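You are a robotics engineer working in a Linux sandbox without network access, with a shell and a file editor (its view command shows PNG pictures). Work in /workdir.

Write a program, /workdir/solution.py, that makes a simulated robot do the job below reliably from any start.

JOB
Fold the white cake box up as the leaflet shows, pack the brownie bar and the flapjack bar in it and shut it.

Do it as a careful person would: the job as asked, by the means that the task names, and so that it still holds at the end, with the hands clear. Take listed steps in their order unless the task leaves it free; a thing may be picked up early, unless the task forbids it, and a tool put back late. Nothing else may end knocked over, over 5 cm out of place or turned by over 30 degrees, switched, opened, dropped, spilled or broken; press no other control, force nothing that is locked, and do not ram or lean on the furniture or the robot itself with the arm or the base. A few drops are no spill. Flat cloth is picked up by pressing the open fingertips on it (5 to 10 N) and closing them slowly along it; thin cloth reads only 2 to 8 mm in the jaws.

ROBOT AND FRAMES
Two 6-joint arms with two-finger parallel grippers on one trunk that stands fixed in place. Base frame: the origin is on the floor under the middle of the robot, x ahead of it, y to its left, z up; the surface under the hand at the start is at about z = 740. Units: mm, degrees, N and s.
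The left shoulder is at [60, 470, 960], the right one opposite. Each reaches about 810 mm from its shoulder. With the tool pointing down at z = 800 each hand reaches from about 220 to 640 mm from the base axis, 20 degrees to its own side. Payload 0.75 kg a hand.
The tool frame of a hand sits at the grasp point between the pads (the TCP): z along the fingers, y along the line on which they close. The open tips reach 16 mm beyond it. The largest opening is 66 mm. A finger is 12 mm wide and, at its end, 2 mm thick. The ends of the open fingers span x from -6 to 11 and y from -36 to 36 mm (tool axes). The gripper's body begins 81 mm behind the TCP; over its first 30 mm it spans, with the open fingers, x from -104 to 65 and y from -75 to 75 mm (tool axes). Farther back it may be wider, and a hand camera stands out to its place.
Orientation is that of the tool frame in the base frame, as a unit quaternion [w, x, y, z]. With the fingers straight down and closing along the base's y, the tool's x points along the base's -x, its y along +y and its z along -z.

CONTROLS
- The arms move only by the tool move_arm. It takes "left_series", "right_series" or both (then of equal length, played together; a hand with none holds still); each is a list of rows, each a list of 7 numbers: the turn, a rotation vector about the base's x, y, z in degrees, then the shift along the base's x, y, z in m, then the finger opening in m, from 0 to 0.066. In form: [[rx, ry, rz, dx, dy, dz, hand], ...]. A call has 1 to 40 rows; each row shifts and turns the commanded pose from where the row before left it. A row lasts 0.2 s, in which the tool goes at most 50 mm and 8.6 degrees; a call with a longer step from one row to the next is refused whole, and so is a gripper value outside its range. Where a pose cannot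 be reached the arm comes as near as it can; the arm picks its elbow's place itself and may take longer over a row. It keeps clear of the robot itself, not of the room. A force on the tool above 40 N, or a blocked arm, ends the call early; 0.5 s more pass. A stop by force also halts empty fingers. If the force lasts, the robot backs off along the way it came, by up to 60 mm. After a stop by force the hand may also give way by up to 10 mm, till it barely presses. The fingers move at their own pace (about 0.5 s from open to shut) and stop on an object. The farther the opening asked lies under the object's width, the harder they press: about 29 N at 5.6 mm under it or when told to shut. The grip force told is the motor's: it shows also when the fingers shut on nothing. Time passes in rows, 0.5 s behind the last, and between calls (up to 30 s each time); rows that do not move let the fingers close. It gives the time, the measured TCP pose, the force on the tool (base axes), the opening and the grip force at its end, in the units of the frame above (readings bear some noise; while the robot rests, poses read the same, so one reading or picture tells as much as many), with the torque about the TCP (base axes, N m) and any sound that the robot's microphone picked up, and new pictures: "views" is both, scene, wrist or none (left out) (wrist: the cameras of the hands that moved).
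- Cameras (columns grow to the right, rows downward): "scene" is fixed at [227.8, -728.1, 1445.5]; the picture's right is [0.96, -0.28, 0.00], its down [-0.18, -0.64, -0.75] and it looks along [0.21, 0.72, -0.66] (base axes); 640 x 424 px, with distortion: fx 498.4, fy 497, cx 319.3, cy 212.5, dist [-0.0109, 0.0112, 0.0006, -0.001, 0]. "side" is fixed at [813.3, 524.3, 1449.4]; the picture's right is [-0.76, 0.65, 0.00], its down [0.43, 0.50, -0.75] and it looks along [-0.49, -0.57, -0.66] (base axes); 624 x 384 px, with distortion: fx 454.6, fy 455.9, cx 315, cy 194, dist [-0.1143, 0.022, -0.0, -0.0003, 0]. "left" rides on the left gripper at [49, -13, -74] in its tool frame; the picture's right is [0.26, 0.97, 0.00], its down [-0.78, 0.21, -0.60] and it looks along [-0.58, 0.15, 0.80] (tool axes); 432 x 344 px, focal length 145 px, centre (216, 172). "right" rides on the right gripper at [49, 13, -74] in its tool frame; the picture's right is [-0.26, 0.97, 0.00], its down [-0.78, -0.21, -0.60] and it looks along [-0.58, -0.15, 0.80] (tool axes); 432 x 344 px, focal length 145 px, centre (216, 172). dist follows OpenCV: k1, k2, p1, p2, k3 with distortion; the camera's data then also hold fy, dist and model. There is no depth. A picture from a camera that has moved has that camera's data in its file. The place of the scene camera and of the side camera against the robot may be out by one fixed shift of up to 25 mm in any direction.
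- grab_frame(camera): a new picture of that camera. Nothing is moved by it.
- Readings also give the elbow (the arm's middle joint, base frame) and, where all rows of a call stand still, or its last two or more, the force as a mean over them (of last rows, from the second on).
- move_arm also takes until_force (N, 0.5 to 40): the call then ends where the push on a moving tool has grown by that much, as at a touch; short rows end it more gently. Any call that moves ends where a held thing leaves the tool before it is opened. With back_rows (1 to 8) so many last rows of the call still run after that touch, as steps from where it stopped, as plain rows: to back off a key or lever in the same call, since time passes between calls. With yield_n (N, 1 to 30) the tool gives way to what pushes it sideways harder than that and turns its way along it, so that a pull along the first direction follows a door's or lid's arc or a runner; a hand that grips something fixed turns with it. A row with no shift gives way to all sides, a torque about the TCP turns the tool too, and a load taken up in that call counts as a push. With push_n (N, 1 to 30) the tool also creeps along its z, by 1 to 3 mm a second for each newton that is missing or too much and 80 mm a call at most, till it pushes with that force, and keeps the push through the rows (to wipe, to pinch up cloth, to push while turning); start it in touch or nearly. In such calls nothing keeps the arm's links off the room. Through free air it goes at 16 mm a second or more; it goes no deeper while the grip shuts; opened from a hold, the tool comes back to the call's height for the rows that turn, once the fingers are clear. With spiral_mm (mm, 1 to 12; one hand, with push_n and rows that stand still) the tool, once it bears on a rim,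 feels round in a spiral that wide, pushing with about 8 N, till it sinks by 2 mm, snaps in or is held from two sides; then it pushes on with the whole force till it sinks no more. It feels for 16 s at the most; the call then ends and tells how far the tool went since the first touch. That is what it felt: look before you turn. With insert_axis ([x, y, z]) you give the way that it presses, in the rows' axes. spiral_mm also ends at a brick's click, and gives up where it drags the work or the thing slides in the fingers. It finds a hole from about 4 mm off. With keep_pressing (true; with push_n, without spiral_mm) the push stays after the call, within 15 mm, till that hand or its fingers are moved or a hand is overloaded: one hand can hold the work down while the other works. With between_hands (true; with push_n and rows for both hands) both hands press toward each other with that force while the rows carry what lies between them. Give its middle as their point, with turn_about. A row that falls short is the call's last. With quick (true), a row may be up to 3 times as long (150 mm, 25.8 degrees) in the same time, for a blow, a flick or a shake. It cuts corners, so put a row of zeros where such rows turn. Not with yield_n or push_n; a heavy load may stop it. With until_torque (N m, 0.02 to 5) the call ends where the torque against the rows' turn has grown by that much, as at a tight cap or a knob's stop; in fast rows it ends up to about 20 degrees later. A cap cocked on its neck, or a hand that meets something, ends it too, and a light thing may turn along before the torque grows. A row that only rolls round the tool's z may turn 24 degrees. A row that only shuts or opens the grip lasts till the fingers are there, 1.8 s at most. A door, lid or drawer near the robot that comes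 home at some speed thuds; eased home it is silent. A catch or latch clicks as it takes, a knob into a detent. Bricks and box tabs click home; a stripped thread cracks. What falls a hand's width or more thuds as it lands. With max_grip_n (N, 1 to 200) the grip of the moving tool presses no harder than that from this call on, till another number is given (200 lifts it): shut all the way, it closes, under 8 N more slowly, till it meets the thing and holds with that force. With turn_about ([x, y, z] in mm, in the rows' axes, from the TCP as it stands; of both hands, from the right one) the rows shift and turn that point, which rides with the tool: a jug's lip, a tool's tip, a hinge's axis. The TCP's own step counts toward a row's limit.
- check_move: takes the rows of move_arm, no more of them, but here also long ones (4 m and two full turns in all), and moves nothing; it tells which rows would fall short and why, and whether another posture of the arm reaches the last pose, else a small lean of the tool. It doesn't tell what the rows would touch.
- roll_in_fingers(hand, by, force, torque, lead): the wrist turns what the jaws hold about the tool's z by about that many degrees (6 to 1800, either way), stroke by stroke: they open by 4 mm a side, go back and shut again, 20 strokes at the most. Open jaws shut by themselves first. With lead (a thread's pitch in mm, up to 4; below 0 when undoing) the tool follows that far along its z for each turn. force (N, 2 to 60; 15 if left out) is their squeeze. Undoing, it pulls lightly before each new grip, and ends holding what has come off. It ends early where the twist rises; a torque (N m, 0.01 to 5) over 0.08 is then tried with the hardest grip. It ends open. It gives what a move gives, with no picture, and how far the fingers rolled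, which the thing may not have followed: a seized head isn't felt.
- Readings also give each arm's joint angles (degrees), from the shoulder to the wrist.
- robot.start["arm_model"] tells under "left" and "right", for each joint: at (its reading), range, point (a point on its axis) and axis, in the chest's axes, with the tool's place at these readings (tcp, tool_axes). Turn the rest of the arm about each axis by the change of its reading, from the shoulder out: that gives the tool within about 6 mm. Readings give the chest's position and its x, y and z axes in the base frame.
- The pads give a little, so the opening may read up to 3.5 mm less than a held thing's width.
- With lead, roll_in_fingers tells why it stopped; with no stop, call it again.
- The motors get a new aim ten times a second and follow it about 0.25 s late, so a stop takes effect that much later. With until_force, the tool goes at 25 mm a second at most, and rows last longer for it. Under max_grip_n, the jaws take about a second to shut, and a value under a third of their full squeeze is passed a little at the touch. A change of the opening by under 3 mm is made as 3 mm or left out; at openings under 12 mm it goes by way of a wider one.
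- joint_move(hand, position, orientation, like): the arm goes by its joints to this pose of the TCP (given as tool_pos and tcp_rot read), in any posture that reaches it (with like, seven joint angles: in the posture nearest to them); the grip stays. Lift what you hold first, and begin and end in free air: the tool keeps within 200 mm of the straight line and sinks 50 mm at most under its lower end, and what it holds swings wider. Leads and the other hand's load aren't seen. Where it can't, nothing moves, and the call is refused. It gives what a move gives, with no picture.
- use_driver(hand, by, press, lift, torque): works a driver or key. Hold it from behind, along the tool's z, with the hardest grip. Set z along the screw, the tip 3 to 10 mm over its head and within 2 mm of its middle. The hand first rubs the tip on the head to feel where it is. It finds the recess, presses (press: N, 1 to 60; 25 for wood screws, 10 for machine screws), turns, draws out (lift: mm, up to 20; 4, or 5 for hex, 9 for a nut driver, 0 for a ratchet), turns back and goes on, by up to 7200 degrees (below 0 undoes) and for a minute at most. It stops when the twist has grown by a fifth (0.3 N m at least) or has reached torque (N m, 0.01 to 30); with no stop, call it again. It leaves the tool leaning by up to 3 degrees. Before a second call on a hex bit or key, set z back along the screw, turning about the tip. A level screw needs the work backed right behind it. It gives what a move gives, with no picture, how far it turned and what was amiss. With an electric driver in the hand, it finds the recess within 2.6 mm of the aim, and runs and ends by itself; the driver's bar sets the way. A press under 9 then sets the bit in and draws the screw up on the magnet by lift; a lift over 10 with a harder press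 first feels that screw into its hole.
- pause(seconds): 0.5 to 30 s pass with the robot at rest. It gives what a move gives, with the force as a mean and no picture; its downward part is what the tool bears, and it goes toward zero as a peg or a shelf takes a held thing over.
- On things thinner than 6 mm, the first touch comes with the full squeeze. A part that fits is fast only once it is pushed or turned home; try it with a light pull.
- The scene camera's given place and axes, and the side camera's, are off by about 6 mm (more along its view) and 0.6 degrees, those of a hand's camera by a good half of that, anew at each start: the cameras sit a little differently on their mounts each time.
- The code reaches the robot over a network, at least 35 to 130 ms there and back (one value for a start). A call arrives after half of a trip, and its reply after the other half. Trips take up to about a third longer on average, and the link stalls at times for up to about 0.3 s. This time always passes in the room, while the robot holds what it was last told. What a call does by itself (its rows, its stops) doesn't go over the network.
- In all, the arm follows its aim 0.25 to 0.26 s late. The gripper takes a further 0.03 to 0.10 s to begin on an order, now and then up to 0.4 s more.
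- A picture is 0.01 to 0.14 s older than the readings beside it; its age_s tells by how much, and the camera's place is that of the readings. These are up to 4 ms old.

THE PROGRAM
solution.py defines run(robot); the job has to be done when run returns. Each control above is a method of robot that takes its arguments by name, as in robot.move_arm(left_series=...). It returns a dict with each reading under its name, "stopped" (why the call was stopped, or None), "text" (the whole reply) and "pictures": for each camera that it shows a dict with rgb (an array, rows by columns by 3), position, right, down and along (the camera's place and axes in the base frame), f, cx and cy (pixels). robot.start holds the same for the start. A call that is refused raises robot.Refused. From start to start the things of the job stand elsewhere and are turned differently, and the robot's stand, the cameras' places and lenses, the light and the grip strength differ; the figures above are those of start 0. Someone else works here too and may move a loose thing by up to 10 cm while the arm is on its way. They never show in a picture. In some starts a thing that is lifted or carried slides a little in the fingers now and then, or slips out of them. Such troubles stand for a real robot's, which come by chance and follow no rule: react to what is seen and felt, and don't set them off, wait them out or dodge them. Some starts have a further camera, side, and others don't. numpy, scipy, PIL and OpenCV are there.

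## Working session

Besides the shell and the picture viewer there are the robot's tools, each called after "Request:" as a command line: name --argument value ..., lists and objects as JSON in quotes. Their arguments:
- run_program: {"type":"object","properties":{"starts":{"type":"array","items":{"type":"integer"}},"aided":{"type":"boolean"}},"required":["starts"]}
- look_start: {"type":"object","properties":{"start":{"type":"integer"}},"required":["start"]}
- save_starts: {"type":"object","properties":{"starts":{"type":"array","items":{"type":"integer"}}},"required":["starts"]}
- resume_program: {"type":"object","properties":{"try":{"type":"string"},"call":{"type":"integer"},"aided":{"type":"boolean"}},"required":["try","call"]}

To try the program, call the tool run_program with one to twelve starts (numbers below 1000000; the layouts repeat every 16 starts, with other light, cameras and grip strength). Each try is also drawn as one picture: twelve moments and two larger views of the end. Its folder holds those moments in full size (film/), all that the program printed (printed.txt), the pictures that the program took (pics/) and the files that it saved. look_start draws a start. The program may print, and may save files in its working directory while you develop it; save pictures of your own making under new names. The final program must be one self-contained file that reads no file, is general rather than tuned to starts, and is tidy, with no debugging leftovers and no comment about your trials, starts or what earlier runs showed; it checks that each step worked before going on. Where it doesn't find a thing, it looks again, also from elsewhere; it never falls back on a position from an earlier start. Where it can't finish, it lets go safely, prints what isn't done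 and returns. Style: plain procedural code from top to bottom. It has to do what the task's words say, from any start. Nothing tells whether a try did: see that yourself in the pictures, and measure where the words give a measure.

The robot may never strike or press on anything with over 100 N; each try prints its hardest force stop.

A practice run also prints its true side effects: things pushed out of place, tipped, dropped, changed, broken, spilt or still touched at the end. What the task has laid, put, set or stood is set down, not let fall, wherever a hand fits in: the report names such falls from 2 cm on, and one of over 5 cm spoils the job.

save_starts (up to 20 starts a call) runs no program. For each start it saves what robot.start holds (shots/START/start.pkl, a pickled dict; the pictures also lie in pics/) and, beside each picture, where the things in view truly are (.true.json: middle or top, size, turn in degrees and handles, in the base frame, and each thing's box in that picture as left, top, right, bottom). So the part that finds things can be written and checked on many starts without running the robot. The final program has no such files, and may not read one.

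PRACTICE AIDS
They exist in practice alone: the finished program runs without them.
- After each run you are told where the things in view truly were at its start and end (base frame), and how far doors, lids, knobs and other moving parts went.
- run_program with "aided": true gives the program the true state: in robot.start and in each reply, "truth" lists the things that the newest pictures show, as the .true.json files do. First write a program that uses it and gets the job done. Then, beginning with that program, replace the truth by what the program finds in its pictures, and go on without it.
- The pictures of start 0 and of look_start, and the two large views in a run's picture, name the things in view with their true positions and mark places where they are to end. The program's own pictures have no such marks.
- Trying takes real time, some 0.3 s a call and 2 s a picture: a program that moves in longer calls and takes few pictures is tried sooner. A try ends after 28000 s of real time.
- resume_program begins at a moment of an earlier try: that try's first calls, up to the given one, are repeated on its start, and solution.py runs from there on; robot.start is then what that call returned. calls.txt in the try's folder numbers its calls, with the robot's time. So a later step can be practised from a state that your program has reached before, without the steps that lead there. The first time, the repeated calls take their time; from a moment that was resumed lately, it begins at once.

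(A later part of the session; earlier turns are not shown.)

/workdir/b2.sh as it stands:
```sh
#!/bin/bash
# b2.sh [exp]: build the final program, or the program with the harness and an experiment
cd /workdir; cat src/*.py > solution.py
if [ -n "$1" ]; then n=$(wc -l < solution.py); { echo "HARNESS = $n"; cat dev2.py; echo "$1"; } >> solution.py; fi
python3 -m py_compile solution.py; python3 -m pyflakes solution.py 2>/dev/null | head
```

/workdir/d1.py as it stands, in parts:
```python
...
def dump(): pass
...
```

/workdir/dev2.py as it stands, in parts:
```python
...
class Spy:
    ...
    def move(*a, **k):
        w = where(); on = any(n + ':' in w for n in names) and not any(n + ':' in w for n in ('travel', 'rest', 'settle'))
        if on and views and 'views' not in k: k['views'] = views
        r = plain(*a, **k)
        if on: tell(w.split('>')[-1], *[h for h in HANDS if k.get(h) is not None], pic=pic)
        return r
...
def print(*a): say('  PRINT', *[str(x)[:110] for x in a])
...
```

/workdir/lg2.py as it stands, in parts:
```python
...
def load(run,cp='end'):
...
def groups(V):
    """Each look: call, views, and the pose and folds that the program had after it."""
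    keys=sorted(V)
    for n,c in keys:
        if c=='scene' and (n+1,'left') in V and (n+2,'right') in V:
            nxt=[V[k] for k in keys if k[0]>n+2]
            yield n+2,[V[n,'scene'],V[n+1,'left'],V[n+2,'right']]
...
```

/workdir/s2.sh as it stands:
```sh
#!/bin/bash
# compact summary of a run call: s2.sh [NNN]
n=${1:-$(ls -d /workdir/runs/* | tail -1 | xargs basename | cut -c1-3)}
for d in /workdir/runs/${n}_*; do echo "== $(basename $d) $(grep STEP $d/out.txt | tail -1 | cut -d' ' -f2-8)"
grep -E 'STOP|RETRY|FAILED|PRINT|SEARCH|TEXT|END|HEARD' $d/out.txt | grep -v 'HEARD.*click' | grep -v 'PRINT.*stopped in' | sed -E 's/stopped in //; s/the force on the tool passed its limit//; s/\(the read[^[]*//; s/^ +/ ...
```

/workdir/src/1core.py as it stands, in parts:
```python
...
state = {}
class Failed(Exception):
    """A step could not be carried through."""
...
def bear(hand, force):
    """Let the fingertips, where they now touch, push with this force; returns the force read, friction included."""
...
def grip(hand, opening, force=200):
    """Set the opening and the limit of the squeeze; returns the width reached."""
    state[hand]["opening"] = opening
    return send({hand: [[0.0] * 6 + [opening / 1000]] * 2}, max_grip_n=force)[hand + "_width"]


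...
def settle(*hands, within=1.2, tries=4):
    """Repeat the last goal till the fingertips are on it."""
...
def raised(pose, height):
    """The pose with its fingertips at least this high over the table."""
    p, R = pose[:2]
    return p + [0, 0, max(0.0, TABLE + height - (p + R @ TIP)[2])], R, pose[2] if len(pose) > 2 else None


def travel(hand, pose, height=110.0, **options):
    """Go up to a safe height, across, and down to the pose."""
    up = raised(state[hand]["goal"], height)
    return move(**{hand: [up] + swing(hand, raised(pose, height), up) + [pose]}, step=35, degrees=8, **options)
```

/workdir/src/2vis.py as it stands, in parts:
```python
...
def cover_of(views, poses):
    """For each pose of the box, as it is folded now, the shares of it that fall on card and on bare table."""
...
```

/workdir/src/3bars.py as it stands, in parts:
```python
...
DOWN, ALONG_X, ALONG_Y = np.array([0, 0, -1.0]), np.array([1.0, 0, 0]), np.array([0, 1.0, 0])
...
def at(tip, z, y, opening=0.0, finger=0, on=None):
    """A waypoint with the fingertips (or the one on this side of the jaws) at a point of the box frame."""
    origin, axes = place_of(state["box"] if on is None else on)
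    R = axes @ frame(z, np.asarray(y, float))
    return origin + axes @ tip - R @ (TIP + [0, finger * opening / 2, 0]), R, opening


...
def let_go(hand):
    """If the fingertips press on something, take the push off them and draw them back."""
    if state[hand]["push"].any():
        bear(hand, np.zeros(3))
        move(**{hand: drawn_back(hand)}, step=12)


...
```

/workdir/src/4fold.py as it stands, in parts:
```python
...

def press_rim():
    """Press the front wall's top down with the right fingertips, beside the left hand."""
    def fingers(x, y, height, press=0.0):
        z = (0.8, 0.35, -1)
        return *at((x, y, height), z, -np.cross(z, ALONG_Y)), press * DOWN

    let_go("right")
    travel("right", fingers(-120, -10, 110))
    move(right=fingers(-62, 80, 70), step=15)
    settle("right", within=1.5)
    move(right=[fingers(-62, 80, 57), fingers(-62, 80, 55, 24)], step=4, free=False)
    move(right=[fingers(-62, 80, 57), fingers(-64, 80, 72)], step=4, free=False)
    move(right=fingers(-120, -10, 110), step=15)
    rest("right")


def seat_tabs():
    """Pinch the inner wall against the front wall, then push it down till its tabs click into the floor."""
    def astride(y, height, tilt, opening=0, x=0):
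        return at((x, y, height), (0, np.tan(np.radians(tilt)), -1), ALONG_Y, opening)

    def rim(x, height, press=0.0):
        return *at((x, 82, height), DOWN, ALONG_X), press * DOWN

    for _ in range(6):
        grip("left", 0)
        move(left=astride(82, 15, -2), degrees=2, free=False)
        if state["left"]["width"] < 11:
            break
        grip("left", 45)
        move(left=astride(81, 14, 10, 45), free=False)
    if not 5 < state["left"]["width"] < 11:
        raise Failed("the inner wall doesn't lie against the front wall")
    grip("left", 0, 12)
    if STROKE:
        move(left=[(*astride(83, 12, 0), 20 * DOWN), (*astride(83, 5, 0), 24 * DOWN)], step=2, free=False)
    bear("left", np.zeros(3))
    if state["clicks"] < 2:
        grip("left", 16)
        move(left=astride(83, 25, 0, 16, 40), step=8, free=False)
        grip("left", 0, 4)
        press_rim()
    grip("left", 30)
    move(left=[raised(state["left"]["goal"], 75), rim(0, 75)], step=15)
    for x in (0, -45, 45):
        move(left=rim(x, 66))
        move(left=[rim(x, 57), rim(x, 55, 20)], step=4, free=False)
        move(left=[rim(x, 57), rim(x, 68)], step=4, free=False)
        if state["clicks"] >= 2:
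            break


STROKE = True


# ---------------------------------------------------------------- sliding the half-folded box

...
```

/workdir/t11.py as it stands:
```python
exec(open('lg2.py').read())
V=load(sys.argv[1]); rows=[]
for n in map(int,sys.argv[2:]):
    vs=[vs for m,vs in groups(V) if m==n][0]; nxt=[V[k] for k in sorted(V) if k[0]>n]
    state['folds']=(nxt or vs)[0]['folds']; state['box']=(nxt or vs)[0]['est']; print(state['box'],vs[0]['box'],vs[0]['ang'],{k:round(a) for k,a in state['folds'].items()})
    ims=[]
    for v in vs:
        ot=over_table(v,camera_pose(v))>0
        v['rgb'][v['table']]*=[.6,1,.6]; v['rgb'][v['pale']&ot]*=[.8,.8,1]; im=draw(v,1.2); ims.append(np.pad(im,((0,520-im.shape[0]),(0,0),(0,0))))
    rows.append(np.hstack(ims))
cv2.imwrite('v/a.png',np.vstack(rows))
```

```bash
cd /workdir && cat runs/084_start43/out.txt | sed -E 's/miss=[^]]*\] //; s/dbox [^]]*\] //' | cut -c1-160
```

```text
  #294 roll_front:1163 L tip=[  1.3 183.5  54.8] F=[-10.   7.   6.] w=0 g=14.0 RS=92 LS=86 RFE=88 LFE=92 RBE=86 LBE=94 FW=45 IW=16
  #296 roll_front:1164 L tip=[  1.7 114.7  76.6] F=[-10.   9.   6.] w=55 g=0.0 FW=78 WT=3 IW=19
  #298 roll_front:1168 L tip=[ 2.  91.8 75.5] F=[-11.  10.   4.] w=58 g=0.0 RFE=90 FW=90 WT=5 IW=22
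  #300 roll_front:1168 L tip=[ 2.4 78.2 67.1] F=[-11.  14.   5.] w=60 g=0.1 WT=14 IW=37
  #302 roll_front:1168 L tip=[ 2.8 71.2 57.9] F=[-12.  14.   5.] w=60 g=0.0 WT=33 IW=39
  #304 roll_front:1168 L tip=[ 3.  67.2 46.3] F=[-12.  14.   4.] w=60 g=0.1 WT=53
  #306 roll_front:1168 L tip=[ 2.9 67.5 34.2] F=[-13.  14.   4.] w=51 g=0.5 LFE=94 WT=75 IW=41
  #308 roll_front:1168 L tip=[ 2.3 71.7 26. ] F=[-13.  14.   5.] w=51 g=0.2 LFE=92 IW=56
  #310 roll_front:1168 L tip=[ 1.3 77.6 19.4] F=[-13.  16.   5.] w=51 g=0.7 LFE=90 FW=88 WT=76 IW=67
  #312 roll_front:1168 L tip=[ 1.  78.1 20.5] F=[-16.  20.   4.] w=45 g=0.4 IW=72
  #314 grip seat_tabs:1202 10.50 22.70
  #316 seat_tabs:1203 L tip=[ 3.7 80.7 20.1] F=[ 17. -22.  -6.] w=8 g=23.5 LS=88 FW=90 WT=63 IW=116
  #317 grip seat_tabs:1210 8.70 13.00
  #319 seat_tabs:1212 L tip=[-3.2 83.2  3. ] F=[-3.  1. 24.] w=9 g=10.4 WT=67 IW=113
  #323 seat_tabs:1216 L tip=[38.1 80.4 28.2] F=[-19.  19.   2.] w=16 g=1.4 WT=61 IW=105
  #324 grip seat_tabs:1217 10.00 2.90
  #327 seat_tabs:1220 L tip=[ 1.7 82.9 77.9] F=[ 15. -17.  -3.] w=0 g=17.8 RFE=88 FW=52 WT=43 IW=66
  #329 seat_tabs:1222 L tip=[ 0.5 83.  67.7] F=[-1. -1.  5.] w=0 g=16.8 
  #331 seat_tabs:1223 L tip=[-0.2 80.3 56.2] F=[ 14. -17.  28.] w=0 g=16.9 LS=90 LFE=92 IW=79
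  #333 seat_tabs:1224 L tip=[-0.1 82.8 68. ] F=[-1.  3. -9.] w=0 g=17.3 IW=66
  #335 seat_tabs:1222 L tip=[-45.   82.1  66.2] F=[ 14. -18.  -4.] w=0 g=17.6 
  #337 seat_tabs:1223 L tip=[-45.9  81.   56.4] F=[  9. -13.  29.] w=0 g=17.5 LFE=94 IW=79
  #339 seat_tabs:1224 L tip=[-44.   82.6  66.9] F=[-2.  2. -9.] w=0 g=17.8 IW=66
  #341 seat_tabs:1222 L tip=[44.4 83.8 65.9] F=[-19.  21.   2.] w=0 g=17.8 
  #343 seat_tabs:1223 L tip=[46.3 82.6 56.1] F=[ 17. -18.  29.] w=0 g=17.1 FW=50 WT=45 IW=77
  #345 seat_tabs:1224 L tip=[46.1 80.2 71.2] F=[ 1. -1. -8.] w=0 g=17.3 WT=43 IW=66
  #351 located [390.8 -27.2  -1.7] bare 0.000 FW 57/50 WT 28/43 IW 90/66 | 
  RETRY roll_front 1
  #354 located [390.9 -27.2  -1.7] bare 0.000 FW 57/50 WT 28/43 IW 90/66 | 
  #358 located [389.9 -27.1  -1.6] bare 0.000 | 
  #360 hold:995 R tip=[  0.1 -23.7  18.3] F=[2. 1. 2.] w=0 g=18.4 
  #363 hold:997 R tip=[ -0.6 -22.1   6.3] F=[-8. -9. 11.] w=0 g=17.8 
  #368 roll_front:1168 L tip=[ 1.7 94.8 62.2] F=[-12.   7.   7.] w=63 g=0.0 FW=60
  #370 roll_front:1168 L tip=[ 4.8 76.6 68.1] F=[-4.  7. -8.] w=58 g=0.9 RFE=90 FW=90
  #372 roll_front:1168 L tip=[ 2.6 71.3 59. ] F=[ 0.  5. -7.] w=46 g=1.6 
  #374 roll_front:1168 L tip=[ 2.4 67.  48. ] F=[-13.  15.   4.] w=46 g=1.0 
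  #376 roll_front:1168 L tip=[ 2.6 66.2 34.3] F=[-12.  17.   4.] w=43 g=1.1 WT=48 IW=73
  #378 roll_front:1168 L tip=[ 4.7 68.7 24.1] F=[-14.  20.   5.] w=37 g=1.5 WT=55 IW=84
  #380 roll_front:1168 L tip=[ 4.1 71.1 17.1] F=[-14.  22.   6.] w=32 g=1.7 WT=59 IW=92
  #382 roll_front:1168 L tip=[ 2.  75.  15.8] F=[-16.  23.   2.] w=33 g=1.7 LFE=90 FW=88 IW=98
  #384 grip seat_tabs:1202 11.10 22.60
  #386 seat_tabs:1203 L tip=[ 1.5 78.7 16.4] F=[ 18. -22. -10.] w=9 g=19.3 FW=90 WT=63 IW=116
  #387 grip seat_tabs:1210 8.80 12.10
  #389 seat_tabs:1212 L tip=[-2.8 80.   3.1] F=[ 10. -12.  24.] w=9 g=12.1 WT=66 IW=114
  #393 seat_tabs:1216 L tip=[38.3 77.2 27.6] F=[-20.  18.   2.] w=16 g=1.0 WT=60 IW=106
  #394 grip seat_tabs:1217 13.60 1.80
  #397 let_go:721 R tip=[  5.  -69.6  84.9] F=[10.  8. -7.] w=0 g=18.0 IW=111
  #400 press_rim:1185 R tip=[-57.6  80.   73.1] F=[ -4. -15.   3.] w=0 g=17.7 WT=62
  #405 press_rim:1187 R tip=[-62.6  81.   58.6] F=[ 4. 17. 28.] w=0 g=18.3 WT=70 IW=106
  #407 press_rim:1188 R tip=[-65.8  80.5  73. ] F=[ 1.  7. -7.] w=0 g=18.0 
  #409 press_rim:1189 R tip=[-120.7  -10.6  108.9] F=[ 3. 12. -6.] w=0 g=18.1 
  #413 seat_tabs:1220 L tip=[ 8.4 82.2 83.6] F=[ 14. -13.  -3.] w=22 g=22.5 tilt 9 WT=56 IW=121 LID=-2
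  #415 seat_tabs:1222 L tip=[ 4.7 83.  64.6] F=[-2.  9.  1.] w=23 g=23.4 tilt 9 WT=52 IW=123 BW=4 LID=3
  #417 seat_tabs:1223 L tip=[-6.4 89.5 38.4] F=[ 9. -2. 10.] w=27 g=23.0 tilt 4 WT=56 BW=-1 LID=1
  #419 seat_tabs:1224 L tip=[-7.  74.6 68.4] F=[ 1. -3. -8.] w=28 g=22.5 tilt 8 WT=50
  #421 seat_tabs:1222 L tip=[-29.2  87.7  75.9] F=[ 30. -20.  -0.] w=28 g=22.7 tilt 12 WT=46 IW=125 BW=-4 LID=-2
  #423 seat_tabs:1223 L tip=[-32.3 103.5  36.3] F=[31. -3.  8.] w=34 g=23.0 tilt 2 RBE=104 WT=54 IW=123
  #425 seat_tabs:1224 L tip=[-30.1  89.1  68.1] F=[21.  4. -6.] w=32 g=22.8 tilt 9 RBE=107 WT=47 BW=3 LID=1
  #427 seat_tabs:1222 L tip=[33.7 74.9 62.3] F=[-17.  18.   0.] w=25 g=20.5 tilt 8 RBE=92 BW=-1
  #429 seat_tabs:1223 L tip=[43.2 92.4 38. ] F=[ 5. -0. 14.] w=24 g=22.4 tilt 4 WT=58 IW=120 LID=-6 LW=2
  #431 seat_tabs:1224 L tip=[35.3 72.1 61.9] F=[-0.  2. -9.] w=24 g=22.0 tilt 8 WT=52 IW=122 LID=-1
  PRINT Cut short: the box isn't where it was
  SEARCH [368.7 -39.7 -11.8] -> [328.7  -3.7 -52.6]
STEP 17 roll_front FAILED call 445 t=770 cpu=5 peak 38 l roll_front:1172>seat_tabs:1223 | RFE=88 FW=52 WT=40 IW=74
END RS=92 LS=89 RFE=88 LFE=90 RBE=92 LBE=94 FW=52 WT=40 IW=74 BW=-0 LID=-0 RW=0 LW=1 LF=0 [-185.  233.    9.] [-160.  342.    9.]
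```

```bash
cd /workdir && for d in runs/07[0-7]_*; do echo -n "$(basename $d): "; grep -E "HEARD.*click" $d/out.txt | sed -E 's/ +HEARD //; s/roll_front:[0-9]+>//' | tr '\n' ';'; grep -E "FW [0-9]+/[0-9]+ WT" $d/out.txt | head -1 | sed -E 's/.*(FW [0-9]+\/.*IW [0-9]+\/[0-9]+).*/ \1/'; echo; done | grep -v '^$' | cut -c1-200; sed -n '/RETRY roll_front 1/,$p' runs/084_start43/out.txt | grep -E "#(386|389|393|397|405|413) " | cut -c1-200
```

```text
070_start22: 
071_start22: 396 click, click seat_tabs:1181; FW 87/90 WT 90/90 IW 92/89
072_start22:  FW 49/52 WT 56/55 IW 1/22
073_start0: 
074_start22:  FW 52/52 WT 5/55 IW 62/23
075_start22: 434 click, click seat_tabs:1181; FW 52/52 WT 5/55 IW 62/23
076_start17: 292 click, click seat_tabs:1181; FW 85/90 WT 83/89 IW 89/90
076_start23: 322 click, click seat_tabs:1181; FW 84/90 WT 83/90 IW 89/89
076_start24: 318 click, click seat_tabs:1181; FW 87/90 WT 86/89 IW 90/90
076_start27: 306 click, click seat_tabs:1181; FW 86/90 WT 83/90 IW 89/89
076_start32: 301 click, click seat_tabs:1181; FW 85/90 WT 83/90 IW 89/89
076_start35: 307 click, click seat_tabs:1181; FW 86/90 WT 86/90 IW 90/89
076_start36: 311 click, click seat_tabs:1181; FW 84/90 WT 85/90 IW 89/89
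076_start37: 
076_start38: 345 click, click seat_tabs:1181; FW 85/90 WT 92/90 IW 94/90
076_start57: 310 click, click seat_tabs:1181; FW 87/90 WT 60/90 IW 90/89
077_start17: 370 click, click seat_tabs:1193; FW 84/90 WT 83/90 IW 89/89
077_start37: 287 click, click seat_tabs:1193; FW 84/90 WT 86/90 IW 90/89
077_start38: 348 click, click seat_tabs:1193; FW 85/90 WT 92/90 IW 93/89
077_start43:  FW 55/50 WT 56/44 IW 90/66
077_start47: 313 click, click seat_tabs:1199; FW 85/90 WT 84/90 IW 89/89
077_start54: 337 click, click seat_tabs:1193; FW 85/90 WT 90/89 IW 94/90
  #386 seat_tabs:1203 L tip=[ 1.5 78.7 16.4] miss=[ 1.5 -3.3  1.4] F=[ 18. -22. -10.] w=9 g=19.3 dbox [ 5.1 -4.9  0.6] FW=90 WT=63 IW=116
  #389 seat_tabs:1212 L tip=[-2.8 80.   3.1] miss=[-2.8 -3.  -1.9] F=[ 10. -12.  24.] w=9 g=12.1 dbox [ 4.1 -3.9  1.6] WT=66 IW=114
  #393 seat_tabs:1216 L tip=[38.3 77.2 27.6] miss=[-1.7 -5.8  2.6] F=[-20.  18.   2.] w=16 g=1.0 dbox [ 6.1 -3.9  0.6] WT=60 IW=106
  #397 let_go:721 R tip=[  5.  -69.6  84.9] miss=[ 2.8 -6.1 -1.6] F=[10.  8. -7.] w=0 g=18.0 dbox [ 7.1 -2.9  0.6] IW=111
  #405 press_rim:1187 R tip=[-62.6  81.   58.6] miss=[-0.6  1.   3.6] F=[ 4. 17. 28.] w=0 g=18.3 dbox [ 9.1 -0.9 -0.4] WT=70 IW=106
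  #413 seat_tabs:1220 L tip=[ 8.4 82.2 83.6] miss=[8.4 0.2 8.6] F=[ 14. -13.  -3.] w=22 g=22.5 dbox [-64.9  47.1 -46.4] tilt 9 WT=56 IW=121 LID=-2grep: runs/073_start0/out.txt: No such file or directory
grep: runs/073_start0/out.txt: No such file or directory
```

```bash
cd /workdir && python3 - <<'EOF'
s=open('src/4fold.py').read()
a=s.index('def press_rim():'); b=s.index('# ---------------------------------------------------------------- sliding the half-folded box')
new='''def seat_tabs():
    """Pinch the inner wall against the front wall and draw it down till its tabs click into the floor.

    If they are too tight for that, the right hand presses on the wall's top meanwhile."""
    def astride(y, height, tilt=0, opening=0, x=0):
        return at((x, y, height), (0, np.tan(np.radians(tilt)), -1), ALONG_Y, opening)

    def stroke(x):
        move(left=[(*astride(83, 12, x=x), 20 * DOWN), (*astride(83, 5, x=x), 24 * DOWN)], step=2, free=False)
        bear("left", np.zeros(3))

    def helping(x, y, height, press=0.0):
        z = (0.8, 0.35, -1)
        return *at((x, y, height), z, np.cross(ALONG_Y, z)), press * DOWN

    for _ in range(6):
        grip("left", 0)
        move(left=astride(82, 15, -2), degrees=2, free=False)
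        if state["left"]["width"] < 11:
            break
        grip("left", 45)
        move(left=astride(81, 14, 10, 45), free=False)
    if not 5 < state["left"]["width"] < 11:
        raise Failed("the inner wall doesn't lie against the front wall")
    grip("left", 0, 12)
    if STROKE:
        stroke(0)
    if state["clicks"] < 2:
        grip("left", 16)
        move(left=astride(83, 25, 0, 16, 40), step=8, free=False)
        grip("left", 0, 12)
        let_go("right")
        travel("right", helping(-120, -10, 110))
        move(right=helping(-62, 80, 70), step=15)
        settle("right", within=1.5)
        move(right=[helping(-62, 80, 57), helping(-62, 80, 55, 22)], step=4, free=False)
        stroke(40)
        move(right=[helping(-62, 80, 57), helping(-64, 80, 72)], step=4, free=False)
        move(right=helping(-120, -10, 110), step=15)
    grip("left", 45)
    move(left=raised(state["left"]["goal"], 100), step=15)


STROKE = True


'''
s=s[:a]+new+s[b:]
open('src/4fold.py','w').write(s)
EOF
./b2.sh "def run(robot):
    trace('seat_tabs'); G['ATTEMPTS']=2; go(robot, ('077_start43', 16), last=17)"
```

```text
(no output)
```

Request:
resume_program --try "077_start43" --call 291 --aided true

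```text
start 43: the program ran to its end; ended at 660 s after 47 calls; force stops 0; side effects: none; picture: runs/085_start43/film.png
truly, at the start (base frame, mm): white cake box middle [358.0, -59.0, 741.0], turned 158.0 degrees; brownie bar middle [312.0, 265.0, 749.0], turned 131.0 degrees; white cake box inside top [358.0, -61.0, 743.0], turned 158.0 degrees; flapjack bar middle [596.0, 224.0, 749.0], turned 161.0 degrees; white cake box right side middle [258.0, -18.0, 741.0], turned to -0.0 degrees (shut 90.0, open 0.0); white cake box back wall middle [315.0, -164.0, 741.0], turned to -0.0 degrees (shut 90.0, open 0.0); white cake box left side middle [459.0, -101.0, 741.0], turned to -0.0 degrees (shut 90.0, open 0.0); white cake box front wall middle [402.0, 45.0, 741.0], turned to -0.0 degrees (shut 90.0, open 0.0); white cake box wall top middle [413.0, 73.0, 741.0], turned to -0.0 degrees (shut 90.0, open 0.0); white cake box right back ear middle [216.0, -122.0, 741.0], turned to 0.0 degrees (shut 90.0, open 0.0); white cake box right front ear middle [301.0, 86.0, 741.0], turned to -0.0 degrees (shut 90.0, open 0.0); white cake box left back ear middle [416.0, -205.0, 741.0], turned to 0.0 degrees (shut 90.0, open 0.0); white cake box left front ear middle [501.0, 3.0, 741.0], turned to -0.0 degrees (shut 90.0, open 0.0); white cake box inner wall middle [424.0, 100.0, 741.0], turned to -0.0 degrees (shut 90.0, open 0.0); white cake box lid middle [274.0, -264.0, 741.0], turned to -0.0 degrees (shut 90.0, open 0.0); white cake box right lid wing middle [183.0, -230.0, 741.0], turned to 0.0 degrees (shut 90.0, open 0.0)
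truly, at the end (base frame, mm): white cake box middle [399.0, -25.0, 742.0], turned 179.0 degrees; brownie bar middle [446.0, 314.0, 749.0], turned 90.0 degrees; white cake box inside top [399.0, -27.0, 743.0], turned 179.0 degrees; flapjack bar middle [548.0, 360.0, 749.0], turned 91.0 degrees; white cake box lid flap middle [396.0, -350.0, 742.0], turned to 0.2 degrees (shut 90.0, open 0.0); white cake box right lid wing middle [300.0, -249.0, 742.0], turned to 0.1 degrees (shut 90.0, open 0.0); white cake box lid middle [397.0, -246.0, 741.0], turned to 0.0 degrees (shut 90.0, open 0.0); white cake box left lid wing middle [495.0, -251.0, 742.0], turned to 0.0 degrees (shut 90.0, open 0.0); white cake box back wall middle [398.0, -138.0, 742.0], turned to -0.0 degrees (shut 90.0, open 0.0); white cake box right back ear middle [347.0, -110.0, 767.0], turned to 85.9 degrees (shut 90.0, open 0.0); white cake box left back ear middle [451.0, -107.0, 768.0], turned to 94.0 degrees (shut 90.0, open 0.0); white cake box wall top middle [400.0, 58.0, 794.0], turned to 91.2 degrees (shut 90.0, open 0.0); white cake box right front ear middle [348.0, 59.0, 767.0], turned to 89.6 degrees (shut 90.0, open 0.0); white cake box front wall middle [400.0, 62.0, 768.0], turned to 89.5 degrees (shut 90.0, open 0.0); white cake box inner wall middle [400.0, 55.0, 768.0], turned to 88.1 degrees (shut 90.0, open 0.0); white cake box right side middle [318.0, -24.0, 768.0], turned to 91.3 degrees (shut 90.0, open 0.0)
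truly, parts that move: white cake box right side turns from 90 (shut) to 0 (open) degrees: -0 at the start, -0 to 91.5 on the way, 91.3 at the end; white cake box back wall turns from 90 (shut) to 0 (open) degrees: -0 at the start, -0 to 0.3 on the way, -0 at the end; white cake box left side turns from 90 (shut) to 0 (open) degrees: -0 at the start, -0 to 89.6 on the way, 89.6 at the end; white cake box front wall turns from 90 (shut) to 0 (open) degrees: -0 at the start, -0 to 90.5 on the way, 89.5 at the end; white cake box wall top turns from 90 (shut) to 0 (open) degrees: -0 at the start, -0 to 92.6 on the way, 91.2 at the end; white cake box right back ear turns from 90 (shut) to 0 (open) degrees: 0 at the start, 0 to 85.9 on the way, 85.9 at the end; white cake box right front ear turns from 90 (shut) to 0 (open) degrees: -0 at the start, -0 to 90.1 on the way, 89.6 at the end; white cake box left back ear turns from 90 (shut) to 0 (open) degrees: 0 at the start, 0 to 94.1 on the way, 94 at the end
```

```bash
cd /workdir && cat runs/085_start43/out.txt | cut -c1-180
```

```text
  #304 grip seat_tabs:1193 10.50 23.10
  #306 seat_tabs:1194 L tip=[ 4.  80.5 21.1] miss=[ 4.  -1.5  6.1] F=[ 18. -20.  -6.] w=8 g=23.2 dbox [ 3.9 -2.7 -0.3] RS=91 LS=88 RFE=90 LFE=90 RBE=86 LBE=94 FW=90 WT=64 IW=116
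  #307 grip seat_tabs:1201 8.80 12.10
  #309 stroke:1185 L tip=[-2.9 83.   2.8] miss=[-2.9 -0.  -2.2] F=[ 12. -16.  26.] w=9 g=11.0 dbox [ 3.9 -0.7  0.7] WT=69 IW=111
  #313 seat_tabs:1206 L tip=[37.2 80.2 28.9] miss=[-2.8 -2.8  3.9] F=[-20.  18.   2.] w=16 g=1.3 dbox [ 3.9 -0.7 -0.3] WT=62 IW=104
  #314 grip seat_tabs:1207 8.50 14.80
  #317 let_go:721 R tip=[ -0.3 -64.1  81.8] miss=[ 0.5 -5.1 -4.7] F=[ 9.  9. -6.] w=0 g=17.8 dbox [ 6.9 -0.7 -0.3] WT=66 IW=114
  #320 seat_tabs:1210 R tip=[-61.2  81.1  75.6] miss=[0.8 1.1 5.6] F=[ -4. -15.   4.] w=0 g=18.2 dbox [ 7.9 -0.7 -0.3] 
  #323 seat_tabs:1212 R tip=[-60.1  81.2  57.9] miss=[1.9 1.2 2.9] F=[ 2.  7. 25.] w=0 g=18.0 dbox [ 7.9 -0.7 -0.3] WT=76 IW=104
  HEARD 324 click, click roll_front:1172>seat_tabs:1213>stroke:1185
  #325 stroke:1185 L tip=[37.4 84.9  3.1] miss=[-2.6  1.9 -1.9] F=[-14.  14.  23.] w=9 g=11.5 dbox [8.9 0.3 0.7] WT=91 IW=89
  #328 seat_tabs:1214 R tip=[-64.5  82.3  73.1] miss=[-0.5  2.3  1.1] F=[ 5. 15. -8.] w=0 g=18.2 dbox [8.9 1.3 1.7] 
  #330 seat_tabs:1215 R tip=[-119.9   -7.3  108.1] miss=[ 0.1  2.7 -1.9] F=[ 3. 13. -6.] w=0 g=17.5 dbox [8.9 1.3 0.7] 
  #333 seat_tabs:1217 L tip=[ 37.   85.2 105. ] miss=[-0.2  0.1  5. ] F=[-3.  2. -9.] w=45 g=0.1 dbox [8.9 1.3 0.7] 
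  #337 located [396.1 -25.8  -0.6] dbox [ 2.9  0.8 -0.4] bare 0.000 FW 85/90 WT 83/91 IW 89/88 | 
STEP 17 roll_front ok call 338 t=659 cpu=1 peak 33 l roll_front:1172>seat_tabs:1203>stroke:1185 | 
END RS=91 LS=90 RFE=90 LFE=90 RBE=86 LBE=94 FW=90 WT=91 IW=88 BW=-0 LID=0 RW=0 LW=0 LF=0 [ 41. 340.   9.] [142. 388.   9.]
```

```bash
cd /workdir && python3 - <<'EOF'
s=open('src/4fold.py').read()
s=s.replace('''    if STROKE:
        stroke(0)
''','''    stroke(0)
''').replace('''STROKE = True


''','')
open('src/4fold.py','w').write(s)
EOF
./s2.sh 077 | grep -v "roll_front\|SEARCH" | cut -c1-170; grep -h "STEP.*lift_flap" runs/07[67]_*/out.txt | awk '{print $4, $10}' | sort | awk '{a[$1]=a[$1]" "$2} END{for(k in a) print k, a[k]}'
```

```text
== 077_start17 29 shut ok call 684 t=1248 cpu=2
RETRY bring_blank 1
RETRY lift_flap RS 1
STOP 135 lift_flap:1033 row 3 (right hand):  at 40 N [-3.  0. -2.] [-14. -10.   1.]
RETRY lift_flap LS 1
RETRY lift_flap IW 1
STOP 299 lift_flap:1035 row 2 (left hand):  at 42 N [ 5. -7. -4.] [-5. -2.  4.]
RETRY lift_flap IW 2
STOP 414 lift_flap:1035 row 2 (right hand):  at 44 N [2. 0. 1.] [ 1.  1. -1.]
RETRY lift_flap RW 1
RETRY lift_flap RW 2
RETRY lift_flap RW 3
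RETRY lift_flap LF 1
END RS=90 LS=91 RFE=90 LFE=90 RBE=90 LBE=92 FW=90 WT=94 IW=87 BW=88 LID=92 RW=93 LW=98 LF=86 [ 2. 21. 12.] [  2. -40.  12.]
== 077_start37 29 shut ok call 577 t=1076 cpu=2
RETRY lift_flap LF 1
STOP 366 lift_flap:1033 row 4 (right hand):  at 40 N [-2.  2. -0.] [-0. -0.  3.]
RETRY lift_flap LF 2
END RS=90 LS=91 RFE=90 LFE=90 RBE=90 LBE=90 FW=90 WT=94 IW=87 BW=42 LID=92 RW=94 LW=98 LF=86 [ 1. 18. 12.] [ -0. -44.  12.]
== 077_start38 29 shut ok call 623 t=1153 cpu=2
RETRY bring_blank 1
STOP 71 bring_blank:974>slide:957 row 3 (right hand):  at 51 N [-14.  11.   2.] [-2. -3. 19.]
RETRY bring_blank 2
RETRY bring_blank 3
STOP 403 lift_flap:1033 row 3 (right hand):  at 40 N [3. 0. 2.] [4. 4. 2.]
RETRY lift_flap LW 1
END RS=91 LS=91 RFE=90 LFE=90 RBE=87 LBE=90 FW=90 WT=90 IW=90 BW=40 LID=91 RW=92 LW=97 LF=88 [-0. 23. 12.] [ -3. -41.  12.]
RETRY bring_blank 1
PRINT Cut short: the inner wall doesn't lie against the front wall
PRINT Cut short: the inner wall doesn't lie against the front wall
PRINT Cut short: the inner wall doesn't lie against the front wall
PRINT Cut short: the inner wall doesn't lie against the front wall
PRINT Cut short: the inner wall doesn't lie against the front wall
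END RS=91 LS=92 RFE=88 LFE=92 RBE=84 LBE=88 FW=52 WT=27 IW=66 BW=-0 LID=0 RW=0 LW=0 LF=0 [ 48. 339.   9.] [151. 383.   9.]
== 077_start47 29 shut ok call 580 t=1115 cpu=2
RETRY bring_blank 1
RETRY lift_flap RW 1
END RS=90 LS=90 RFE=90 LFE=90 RBE=90 LBE=94 FW=90 WT=91 IW=88 BW=41 LID=91 RW=94 LW=100 LF=88 [ 3. 18. 12.] [  2. -39.  12.]
== 077_start54 29 shut ok call 725 t=1269 cpu=4
RETRY bring_blank 1
RETRY bring_blank 2
STOP 382 lift_flap:1035 row 2 (right hand):  at 40 N [2. 1. 1.] [6. 4. 4.]
RETRY lift_flap RW 1
STOP 399 lift_flap:1033 row 4 (right hand):  at 40 N [2. 1. 2.] [0. 0. 0.]
RETRY lift_flap RW 2
STOP 442 lift_flap:1035 row 2 (right hand):  at 42 N [2. 0. 2.] [2. 4. 1.]
RETRY lift_flap LF 1
PRINT Cut short: the box isn't where it was
RETRY stand_lid 1
PRINT Cut short: the box isn't where it was
RETRY stand_lid 2
PRINT Cut short: the box isn't where it was
RETRY pack brownie 22 1
PRINT Cut short: the box isn't where it was
RETRY pack flapjack -40 1
PRINT Cut short: the box isn't where it was
RETRY pack flapjack -40 2
PRINT Cut short: the box isn't where it was
RETRY shut 1
END RS=90 LS=91 RFE=90 LFE=90 RBE=87 LBE=90 FW=90 WT=92 IW=87 BW=40 LID=92 RW=93 LW=101 LF=88 [-0. 23. 12.] [ -1. -39.  12.]
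RW  peak peak peak peak peak peak peak peak peak peak peak peak peak peak
LS  peak peak peak peak peak peak peak peak peak peak peak peak peak peak peak peak
LF  peak peak peak peak peak peak peak peak peak peak peak peak peak peak
IW  peak peak peak peak peak peak peak peak peak peak peak peak peak peak peak peak peak peak peak peak peak peak peak peak peak peak peak peak peak peak peak peak
LW  peak peak peak peak peak peak peak peak peak peak peak peak peak peak
RS  peak peak peak peak peak peak peak peak peak peak peak peak peak peak peak peak
```

```bash
cd /workdir && sed -n '/STEP 25/,$p' runs/077_start54/out.txt | cut -c1-170; grep -n "fetch\|plan None" runs/077_start38/out.txt | head
```

```text
STEP 25 fold_flap LF ok call 544 t=1002 cpu=1 peak 24 l fold_flap:1078>fold_over:1063>dwell:268 | 
  #550 located [405.3  96.8  -0.2] dbox [ 0.7 -4.8 -0.8] bare 0.000 BW 1/0 LID -1/1 | 
  #556 located [405.3  94.8   0. ] dbox [ 0.7 -2.8 -1. ] bare 0.017 | 
  #559 grip take_front:1220 8.70 20.20
  PRINT Cut short: the box isn't where it was
  SEARCH [403.5  95.7   0.1] -> [339.5 199.7  36.1]
  RETRY stand_lid 1
  PRINT Cut short: the box isn't where it was
  SEARCH [403.2  95.9   0.1] -> [343.2 203.9  33.7]
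  RETRY stand_lid 2
  #598 located [402.9  95.9  -0. ] dbox [ 1.1 -4.9  0. ] bare 0.099 BW 48/0 LID -1/8 | WT=87 IW=92 LID=8
STEP 26 stand_lid ok call 599 t=1085 cpu=6 peak 22 l stand_lid:1310>rest:728>let_go:721 | 
  PRINT Cut short: the box isn't where it was
  SEARCH [403.2  95.7   0.1] -> [351.2 215.7  30.1]
  RETRY pack brownie 22 1
  #616 located [403.   95.8   0.1] dbox [ 1.  -4.8 -0.1] bare 0.099 | 
  #616 bar brownie 0.27 [537. 237.  56.] true [538.0, 234.0, 749.0] 59.00 0
  #617 bar brownie 0.63 [537. 240.  62.] true [538.0, 234.0, 749.0] 59.00 0
  plan ('left', array([537., 240.,  62.]), array([403. , 117.8,  90.1]), (0, 0))
  #620 bar brownie 0.66 [537. 240.  60.] true [538.0, 234.0, 749.0] 59.00 0
  #624 grip carry_bar:873 41.70 3.10
  #631 bar brownie 0.66 [404.  118.8  91. ] true [404.0, 114.0, 752.0] 90.00 0
STEP 27 pack brownie 22 ok call 632 t=1128 cpu=2 peak 22 l pack:1340>carry_bar:861 | BW=41
  PRINT Cut short: the box isn't where it was
  SEARCH [403.8  95.9   0.2] -> [347.8 215.9  27.8]
  RETRY pack flapjack -40 1
  PRINT Cut short: the box isn't where it was
  SEARCH [403.3  95.6  -0. ] -> [347.3 223.6  32.4]
  RETRY pack flapjack -40 2
  #662 located [403.2  95.6  -0. ] dbox [ 0.8 -4.6  0. ] bare 0.108 | 
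  #662 bar flapjack 0.16 [585. 124. 100.] true [585.0, 118.0, 749.0] 98.00 0
  #663 bar flapjack 0.63 [585. 125.  98.] true [585.0, 118.0, 749.0] 98.00 0
  plan ('left', array([585., 125.,  98.]), array([403.2,  55.6,  90. ]), (0, 0.3))
  #666 bar flapjack 0.60 [585. 124.  97.] true [585.0, 118.0, 749.0] 98.00 0
  #669 grip carry_bar:873 44.70 3.40
  #674 bar flapjack 0.63 [402.2  55.6  90. ] true [402.0, 51.0, 752.0] 90.00 0
STEP 28 pack flapjack -40 ok call 675 t=1181 cpu=3 peak 24 l pack:1340>carry_bar:873>grip:263 | RBE=87
  PRINT Cut short: the box isn't where it was
  SEARCH [402.8  94.4   0.2] -> [350.8 218.4  29. ]
  RETRY shut 1
  #692 located [403.   94.4   0.3] dbox [ 0.  -5.4 -0.3] bare 0.106 BW 48/40 LID -1/8 | 
  #696 located [402.9 100.   -4.4] dbox [  0.1 -11.    4.4] bare 0.089 | 
  #724 located [403.1 103.4  -0.7] dbox [ 0.9 -4.4 -0.3] bare 0.014 BW 87/40 LID 90/92 | WT=92 IW=87 LID=92 LF=88
STEP 29 shut ok call 725 t=1269 cpu=4 peak 20 r shut:1394>lead_lid:1360 | 
END RS=90 LS=91 RFE=90 LFE=90 RBE=87 LBE=90 FW=90 WT=92 IW=87 BW=40 LID=92 RW=93 LW=101 LF=88 [-0. 23. 12.] [ -1. -39.  12.]
```

```bash
cd /workdir && cat lg2.py && python3 t11.py 077_start54 616
```

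```text
# offline access to a run's log (new harness)
import pickle,sys,glob
exec(''.join(open(f).read() for f in sorted(glob.glob('/workdir/src/*.py'))))
np.set_printoptions(precision=1,suppress=True,linewidth=250)
exec('\n'.join(l for l in open('/workdir/dev2.py') if l.startswith(('SHORT','NAME'))))
def truth(r):
    t = r.get('truth', [])
    if isinstance(t, dict): t = t['things']
    return {a['name'].replace('white cake box ', '').replace('white cake ', ''): a for a in t}
def load(run,cp='end'):
    state.clear(); state.update(pickle.load(open(f'/workdir/runs/{run}/cp_{cp}.pkl','rb'))[1]); V={}
    for n,r,q,b,f,w in pickle.load(open(f'/workdir/runs/{run}/log.pkl','rb')):
        for h in HANDS: state[h]['q']=q[h]
        t=truth(r); take_readings(r)
        for v in views_in(r):
            v.update(truth=t,est=b,folds=f,where=w,ang={s:t[k]['now'] for k,s in SHORT.items() if k in t})
            if 'box' in t: v['box']=np.r_[t['box']['centre'][:2],(t['box']['yaw']+360)%360-180]
            V[n,v['name']]=v
    return V
def groups(V):
    """Each look: call, views, and the pose and folds that the program had after it."""
    keys=sorted(V)
    for n,c in keys:
        if c=='scene' and (n+1,'left') in V and (n+2,'right') in V:
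            nxt=[V[k] for k in keys if k[0]>n+2]
            yield n+2,[V[n,'scene'],V[n+1,'left'],V[n+2,'right']]
def draw(v,s=2):
    im=cv2.resize((255*(v['rgb']/255)**.7).astype('u1')[...,::-1].copy(),None,fx=s,fy=s)
    for n,(o,A) in folded(state['box'],state['folds']).items():
        for p in project(v,o+BORDERS[n][0]@A.T):
            if abs(p).max()<2000: cv2.circle(im,tuple(((p+.5)*s).astype(int).tolist()),1,(0,0,255),-1)
    return im
[403.   95.8   0.1] [404.  91.   0.] {'RS': 90.6, 'LS': 91.3, 'RFE': 89.6, 'LFE': 89.6, 'FW': 89.5, 'WT': 86.9, 'IW': 92.3, 'LID': 8.3, 'RW': 92.8, 'LW': 100.8, 'LF': 69.0} {('side', -1): 94, ('side', 1): 95, ('ear', -1, -1): 90, ('ear', -1, 1): 85, ('ear', 1, -1): 95, ('ear', 1, 1): 85, 'inner': 94, 'front': 85, 'top': 90, ('wing', -1): 99, ('wing', 1): 104, 'flap': 65, 'back': 48, 'lid': -1}
```

View /workdir/v/a.png

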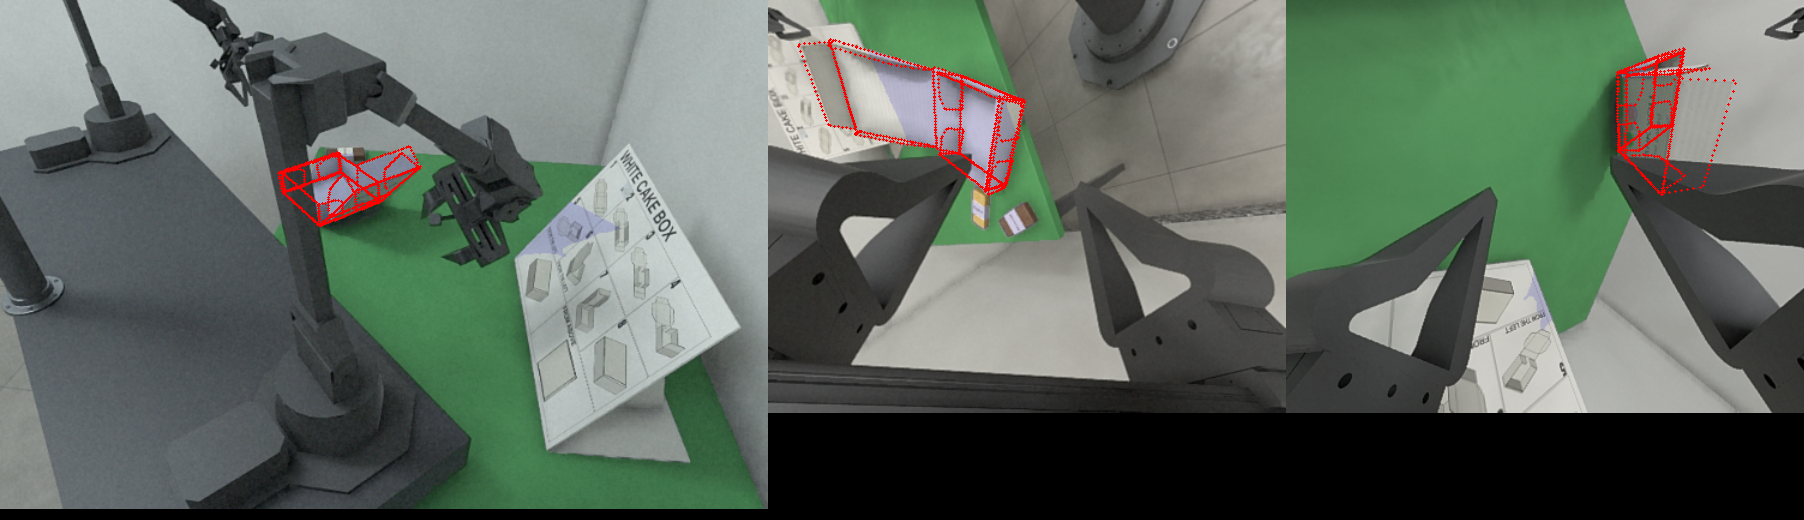

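```bash
cd /workdir && cat > t24.py <<'EOF'
exec(open('lg2.py').read())
import os
out=[]; rng=np.random.default_rng(0)
for run in sorted(os.listdir('runs')):
    if run[:3] not in ('076','077'): continue
    V=load(run)
    for n,vs in groups(V):
        if 'locate_box' not in vs[0]['where']: continue
        nxt=[V[k] for k in sorted(V) if k[0]>n]
        if not nxt or 'box' not in vs[0]: continue
        state['folds']=dict(nxt[0]['folds']); est=nxt[0]['est']
        if np.abs(est-vs[0]['box'])[:2].max()>12: continue
        poses=[est]+[est+[d*np.cos(a),d*np.sin(a),0] for d in (25,50) for a in np.arange(8)*np.pi/4]
        c=np.array([cover_of([v],poses) for v in vs])   # view, kind, pose
        out.append((run,n,vs[0]['where'].split(':')[0],c))
pickle.dump(out,open('v/cov.pkl','wb'))
EOF
time python3 t24.py; cat > t25.py <<'EOF'
import pickle,numpy as np
D=pickle.load(open('v/cov.pkl','rb')); C=np.array([d[3] for d in D]); card,table=C[:,:,0],C[:,:,1]
S={'median':np.median(table/(card+table+.05),1),'pooled':table.sum(1)/((card+table).sum(1)+.05),'median.2':np.median(table/(card+table+.2),1),'medabs':np.median(table,1),
'w2':(table*(card+table)).sum(1)/(((card+table)**2).sum(1)+.01)}
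for k,s in S.items():
    t=np.sort(s[:,0])[::-1]; th=t[0]*1.15
    print(k,len(t),'top',t[:12].round(3),'p90',t[len(t)//10].round(3),'detect25',(s[:,1:9]>th).mean().round(2),'detect50',(s[:,9:]>th).mean().round(2))
s=S['median']; print('now',(s[:,1:9]>.09).mean(),(s[:,9:]>.09).mean())
for i in np.argsort(-s[:,0])[:6]: print(D[i][:3],C[i,:,:,0].round(2).tolist())
EOF
python3 t25.py
```

```text
median 745 top [0.184 0.161 0.157 0.154 0.15  0.15  0.147 0.143 0.133 0.13  0.126 0.124] p90 0.021 detect25 0.23 detect50 0.44
pooled 745 top [0.295 0.293 0.29  0.287 0.286 0.261 0.257 0.25  0.242 0.223 0.208 0.178] p90 0.032 detect25 0.05 detect50 0.19
median.2 745 top [0.155 0.135 0.13  0.129 0.125 0.125 0.122 0.12  0.11  0.105 0.104 0.1  ] p90 0.017 detect25 0.2 detect50 0.39
medabs 745 top [0.148 0.126 0.119 0.116 0.11  0.11  0.11  0.106 0.094 0.09  0.084 0.077] p90 0.013 detect25 0.18 detect50 0.32
w2 745 top [0.329 0.319 0.318 0.316 0.308 0.302 0.3   0.296 0.293 0.281 0.24  0.202] p90 0.024 detect25 0.04 detect50 0.18
now 0.7513422818791946 0.8666107382550335
('076_start27', 423, 'raise_back') [[0.41999998688697815, 0.3799999952316284], [0.1899999976158142, 0.0], [0.6100000143051147, 0.15000000596046448]]
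('076_start17', 449, 'raise_back') [[0.5799999833106995, 0.3799999952316284], [0.18000000715255737, 0.0], [0.6100000143051147, 0.12999999523162842]]
('077_start54', 486, 'raise_back') [[0.3100000023841858, 0.33000001311302185], [0.17000000178813934, 0.0], [0.5699999928474426, 0.11999999731779099]]
('077_start17', 524, 'raise_back') [[0.5899999737739563, 0.3799999952316284], [0.1899999976158142, 0.0], [0.6000000238418579, 0.11999999731779099]]
('076_start57', 421, 'raise_back') [[0.6399999856948853, 0.27000001072883606], [0.1899999976158142, 0.0], [0.5699999928474426, 0.10999999940395355]]
('077_start37', 410, 'raise_back') [[0.23000000417232513, 0.3199999928474426], [0.20999999344348907, 0.0], [0.5699999928474426, 0.10999999940395355]]
real	0m51.272s
user	0m47.663s
sys	0m3.057s
```

```bash
cd /workdir && sed -i "s/^D=pickle.load(open('v\/cov.pkl','rb'));/D=[d for d in pickle.load(open('v\/cov.pkl','rb')) if d[2]!='raise_back'];/; s/C\[i,:,:,0\].round(2).tolist()/np.round(C[i,:,:,0]*100).astype(int).tolist()/; s/\[:6\]/[:24]/" t25.py && python3 t25.py
```

```text
median 699 top [0.13  0.124 0.122 0.117 0.115 0.108 0.106 0.104 0.099 0.099 0.091 0.071] p90 0.019 detect25 0.42 detect50 0.66
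pooled 699 top [0.122 0.091 0.088 0.087 0.086 0.079 0.078 0.076 0.076 0.074 0.073 0.072] p90 0.027 detect25 0.61 detect50 0.85
median.2 699 top [0.105 0.1   0.099 0.092 0.086 0.086 0.084 0.084 0.08  0.079 0.071 0.053] p90 0.014 detect25 0.42 detect50 0.65
medabs 699 top [0.084 0.077 0.077 0.071 0.068 0.065 0.061 0.061 0.058 0.048 0.045 0.035] p90 0.013 detect25 0.46 detect50 0.63
w2 699 top [0.124 0.104 0.104 0.09  0.089 0.087 0.085 0.084 0.075 0.069 0.065 0.061] p90 0.023 detect25 0.63 detect50 0.87
now 0.7528612303290415 0.8705293276108726
('077_start54', 679, 'shut') [[51, 8], [90, 0], [44, 10]]
('077_start54', 636, 'pack') [[50, 8], [96, 0], [42, 8]]
('077_start54', 649, 'pack') [[51, 8], [97, 0], [43, 11]]
('077_start43', 71, 'bring_blank') [[80, 11], [32, 5], [29, 5]]
('077_start54', 585, 'stand_lid') [[50, 7], [96, 0], [43, 10]]
('077_start54', 662, 'pack') [[48, 6], [96, 0], [42, 8]]
('077_start54', 692, 'shut') [[52, 7], [90, 0], [44, 8]]
('077_start54', 603, 'pack') [[50, 6], [97, 0], [43, 6]]
('077_start54', 598, 'stand_lid') [[51, 6], [97, 0], [44, 6]]
('077_start54', 616, 'pack') [[51, 6], [95, 0], [43, 8]]
('077_start54', 572, 'stand_lid') [[50, 7], [95, 0], [43, 5]]
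('077_start54', 95, 'bring_blank') [[55, 6], [37, 3], [24, 0]]
('076_start57', 74, 'bring_blank') [[78, 10], [49, 1], [18, 2]]
('076_start27', 74, 'bring_blank') [[84, 3], [40, 3], [28, 2]]
('076_start38', 107, 'bring_blank') [[66, 8], [35, 2], [26, 0]]
('077_start47', 70, 'bring_blank') [[62, 9], [43, 0], [19, 1]]
('076_start35', 74, 'bring_blank') [[81, 5], [43, 1], [19, 1]]
('076_start32', 70, 'bring_blank') [[65, 6], [42, 0], [20, 1]]
('077_start54', 696, 'shut') [[47, 3], [62, 0], [43, 10]]
('076_start23', 76, 'bring_blank') [[49, 9], [46, 1], [16, 1]]
('077_start54', 209, 'fold_ear') [[81, 0], [20, 2], [32, 2]]
('076_start24', 190, 'fold_ear') [[85, 1], [18, 1], [32, 2]]
('076_start23', 195, 'fold_ear') [[55, 0], [18, 1], [30, 2]]
('076_start23', 206, 'fold_ear') [[78, 1], [19, 1], [11, 1]]
```

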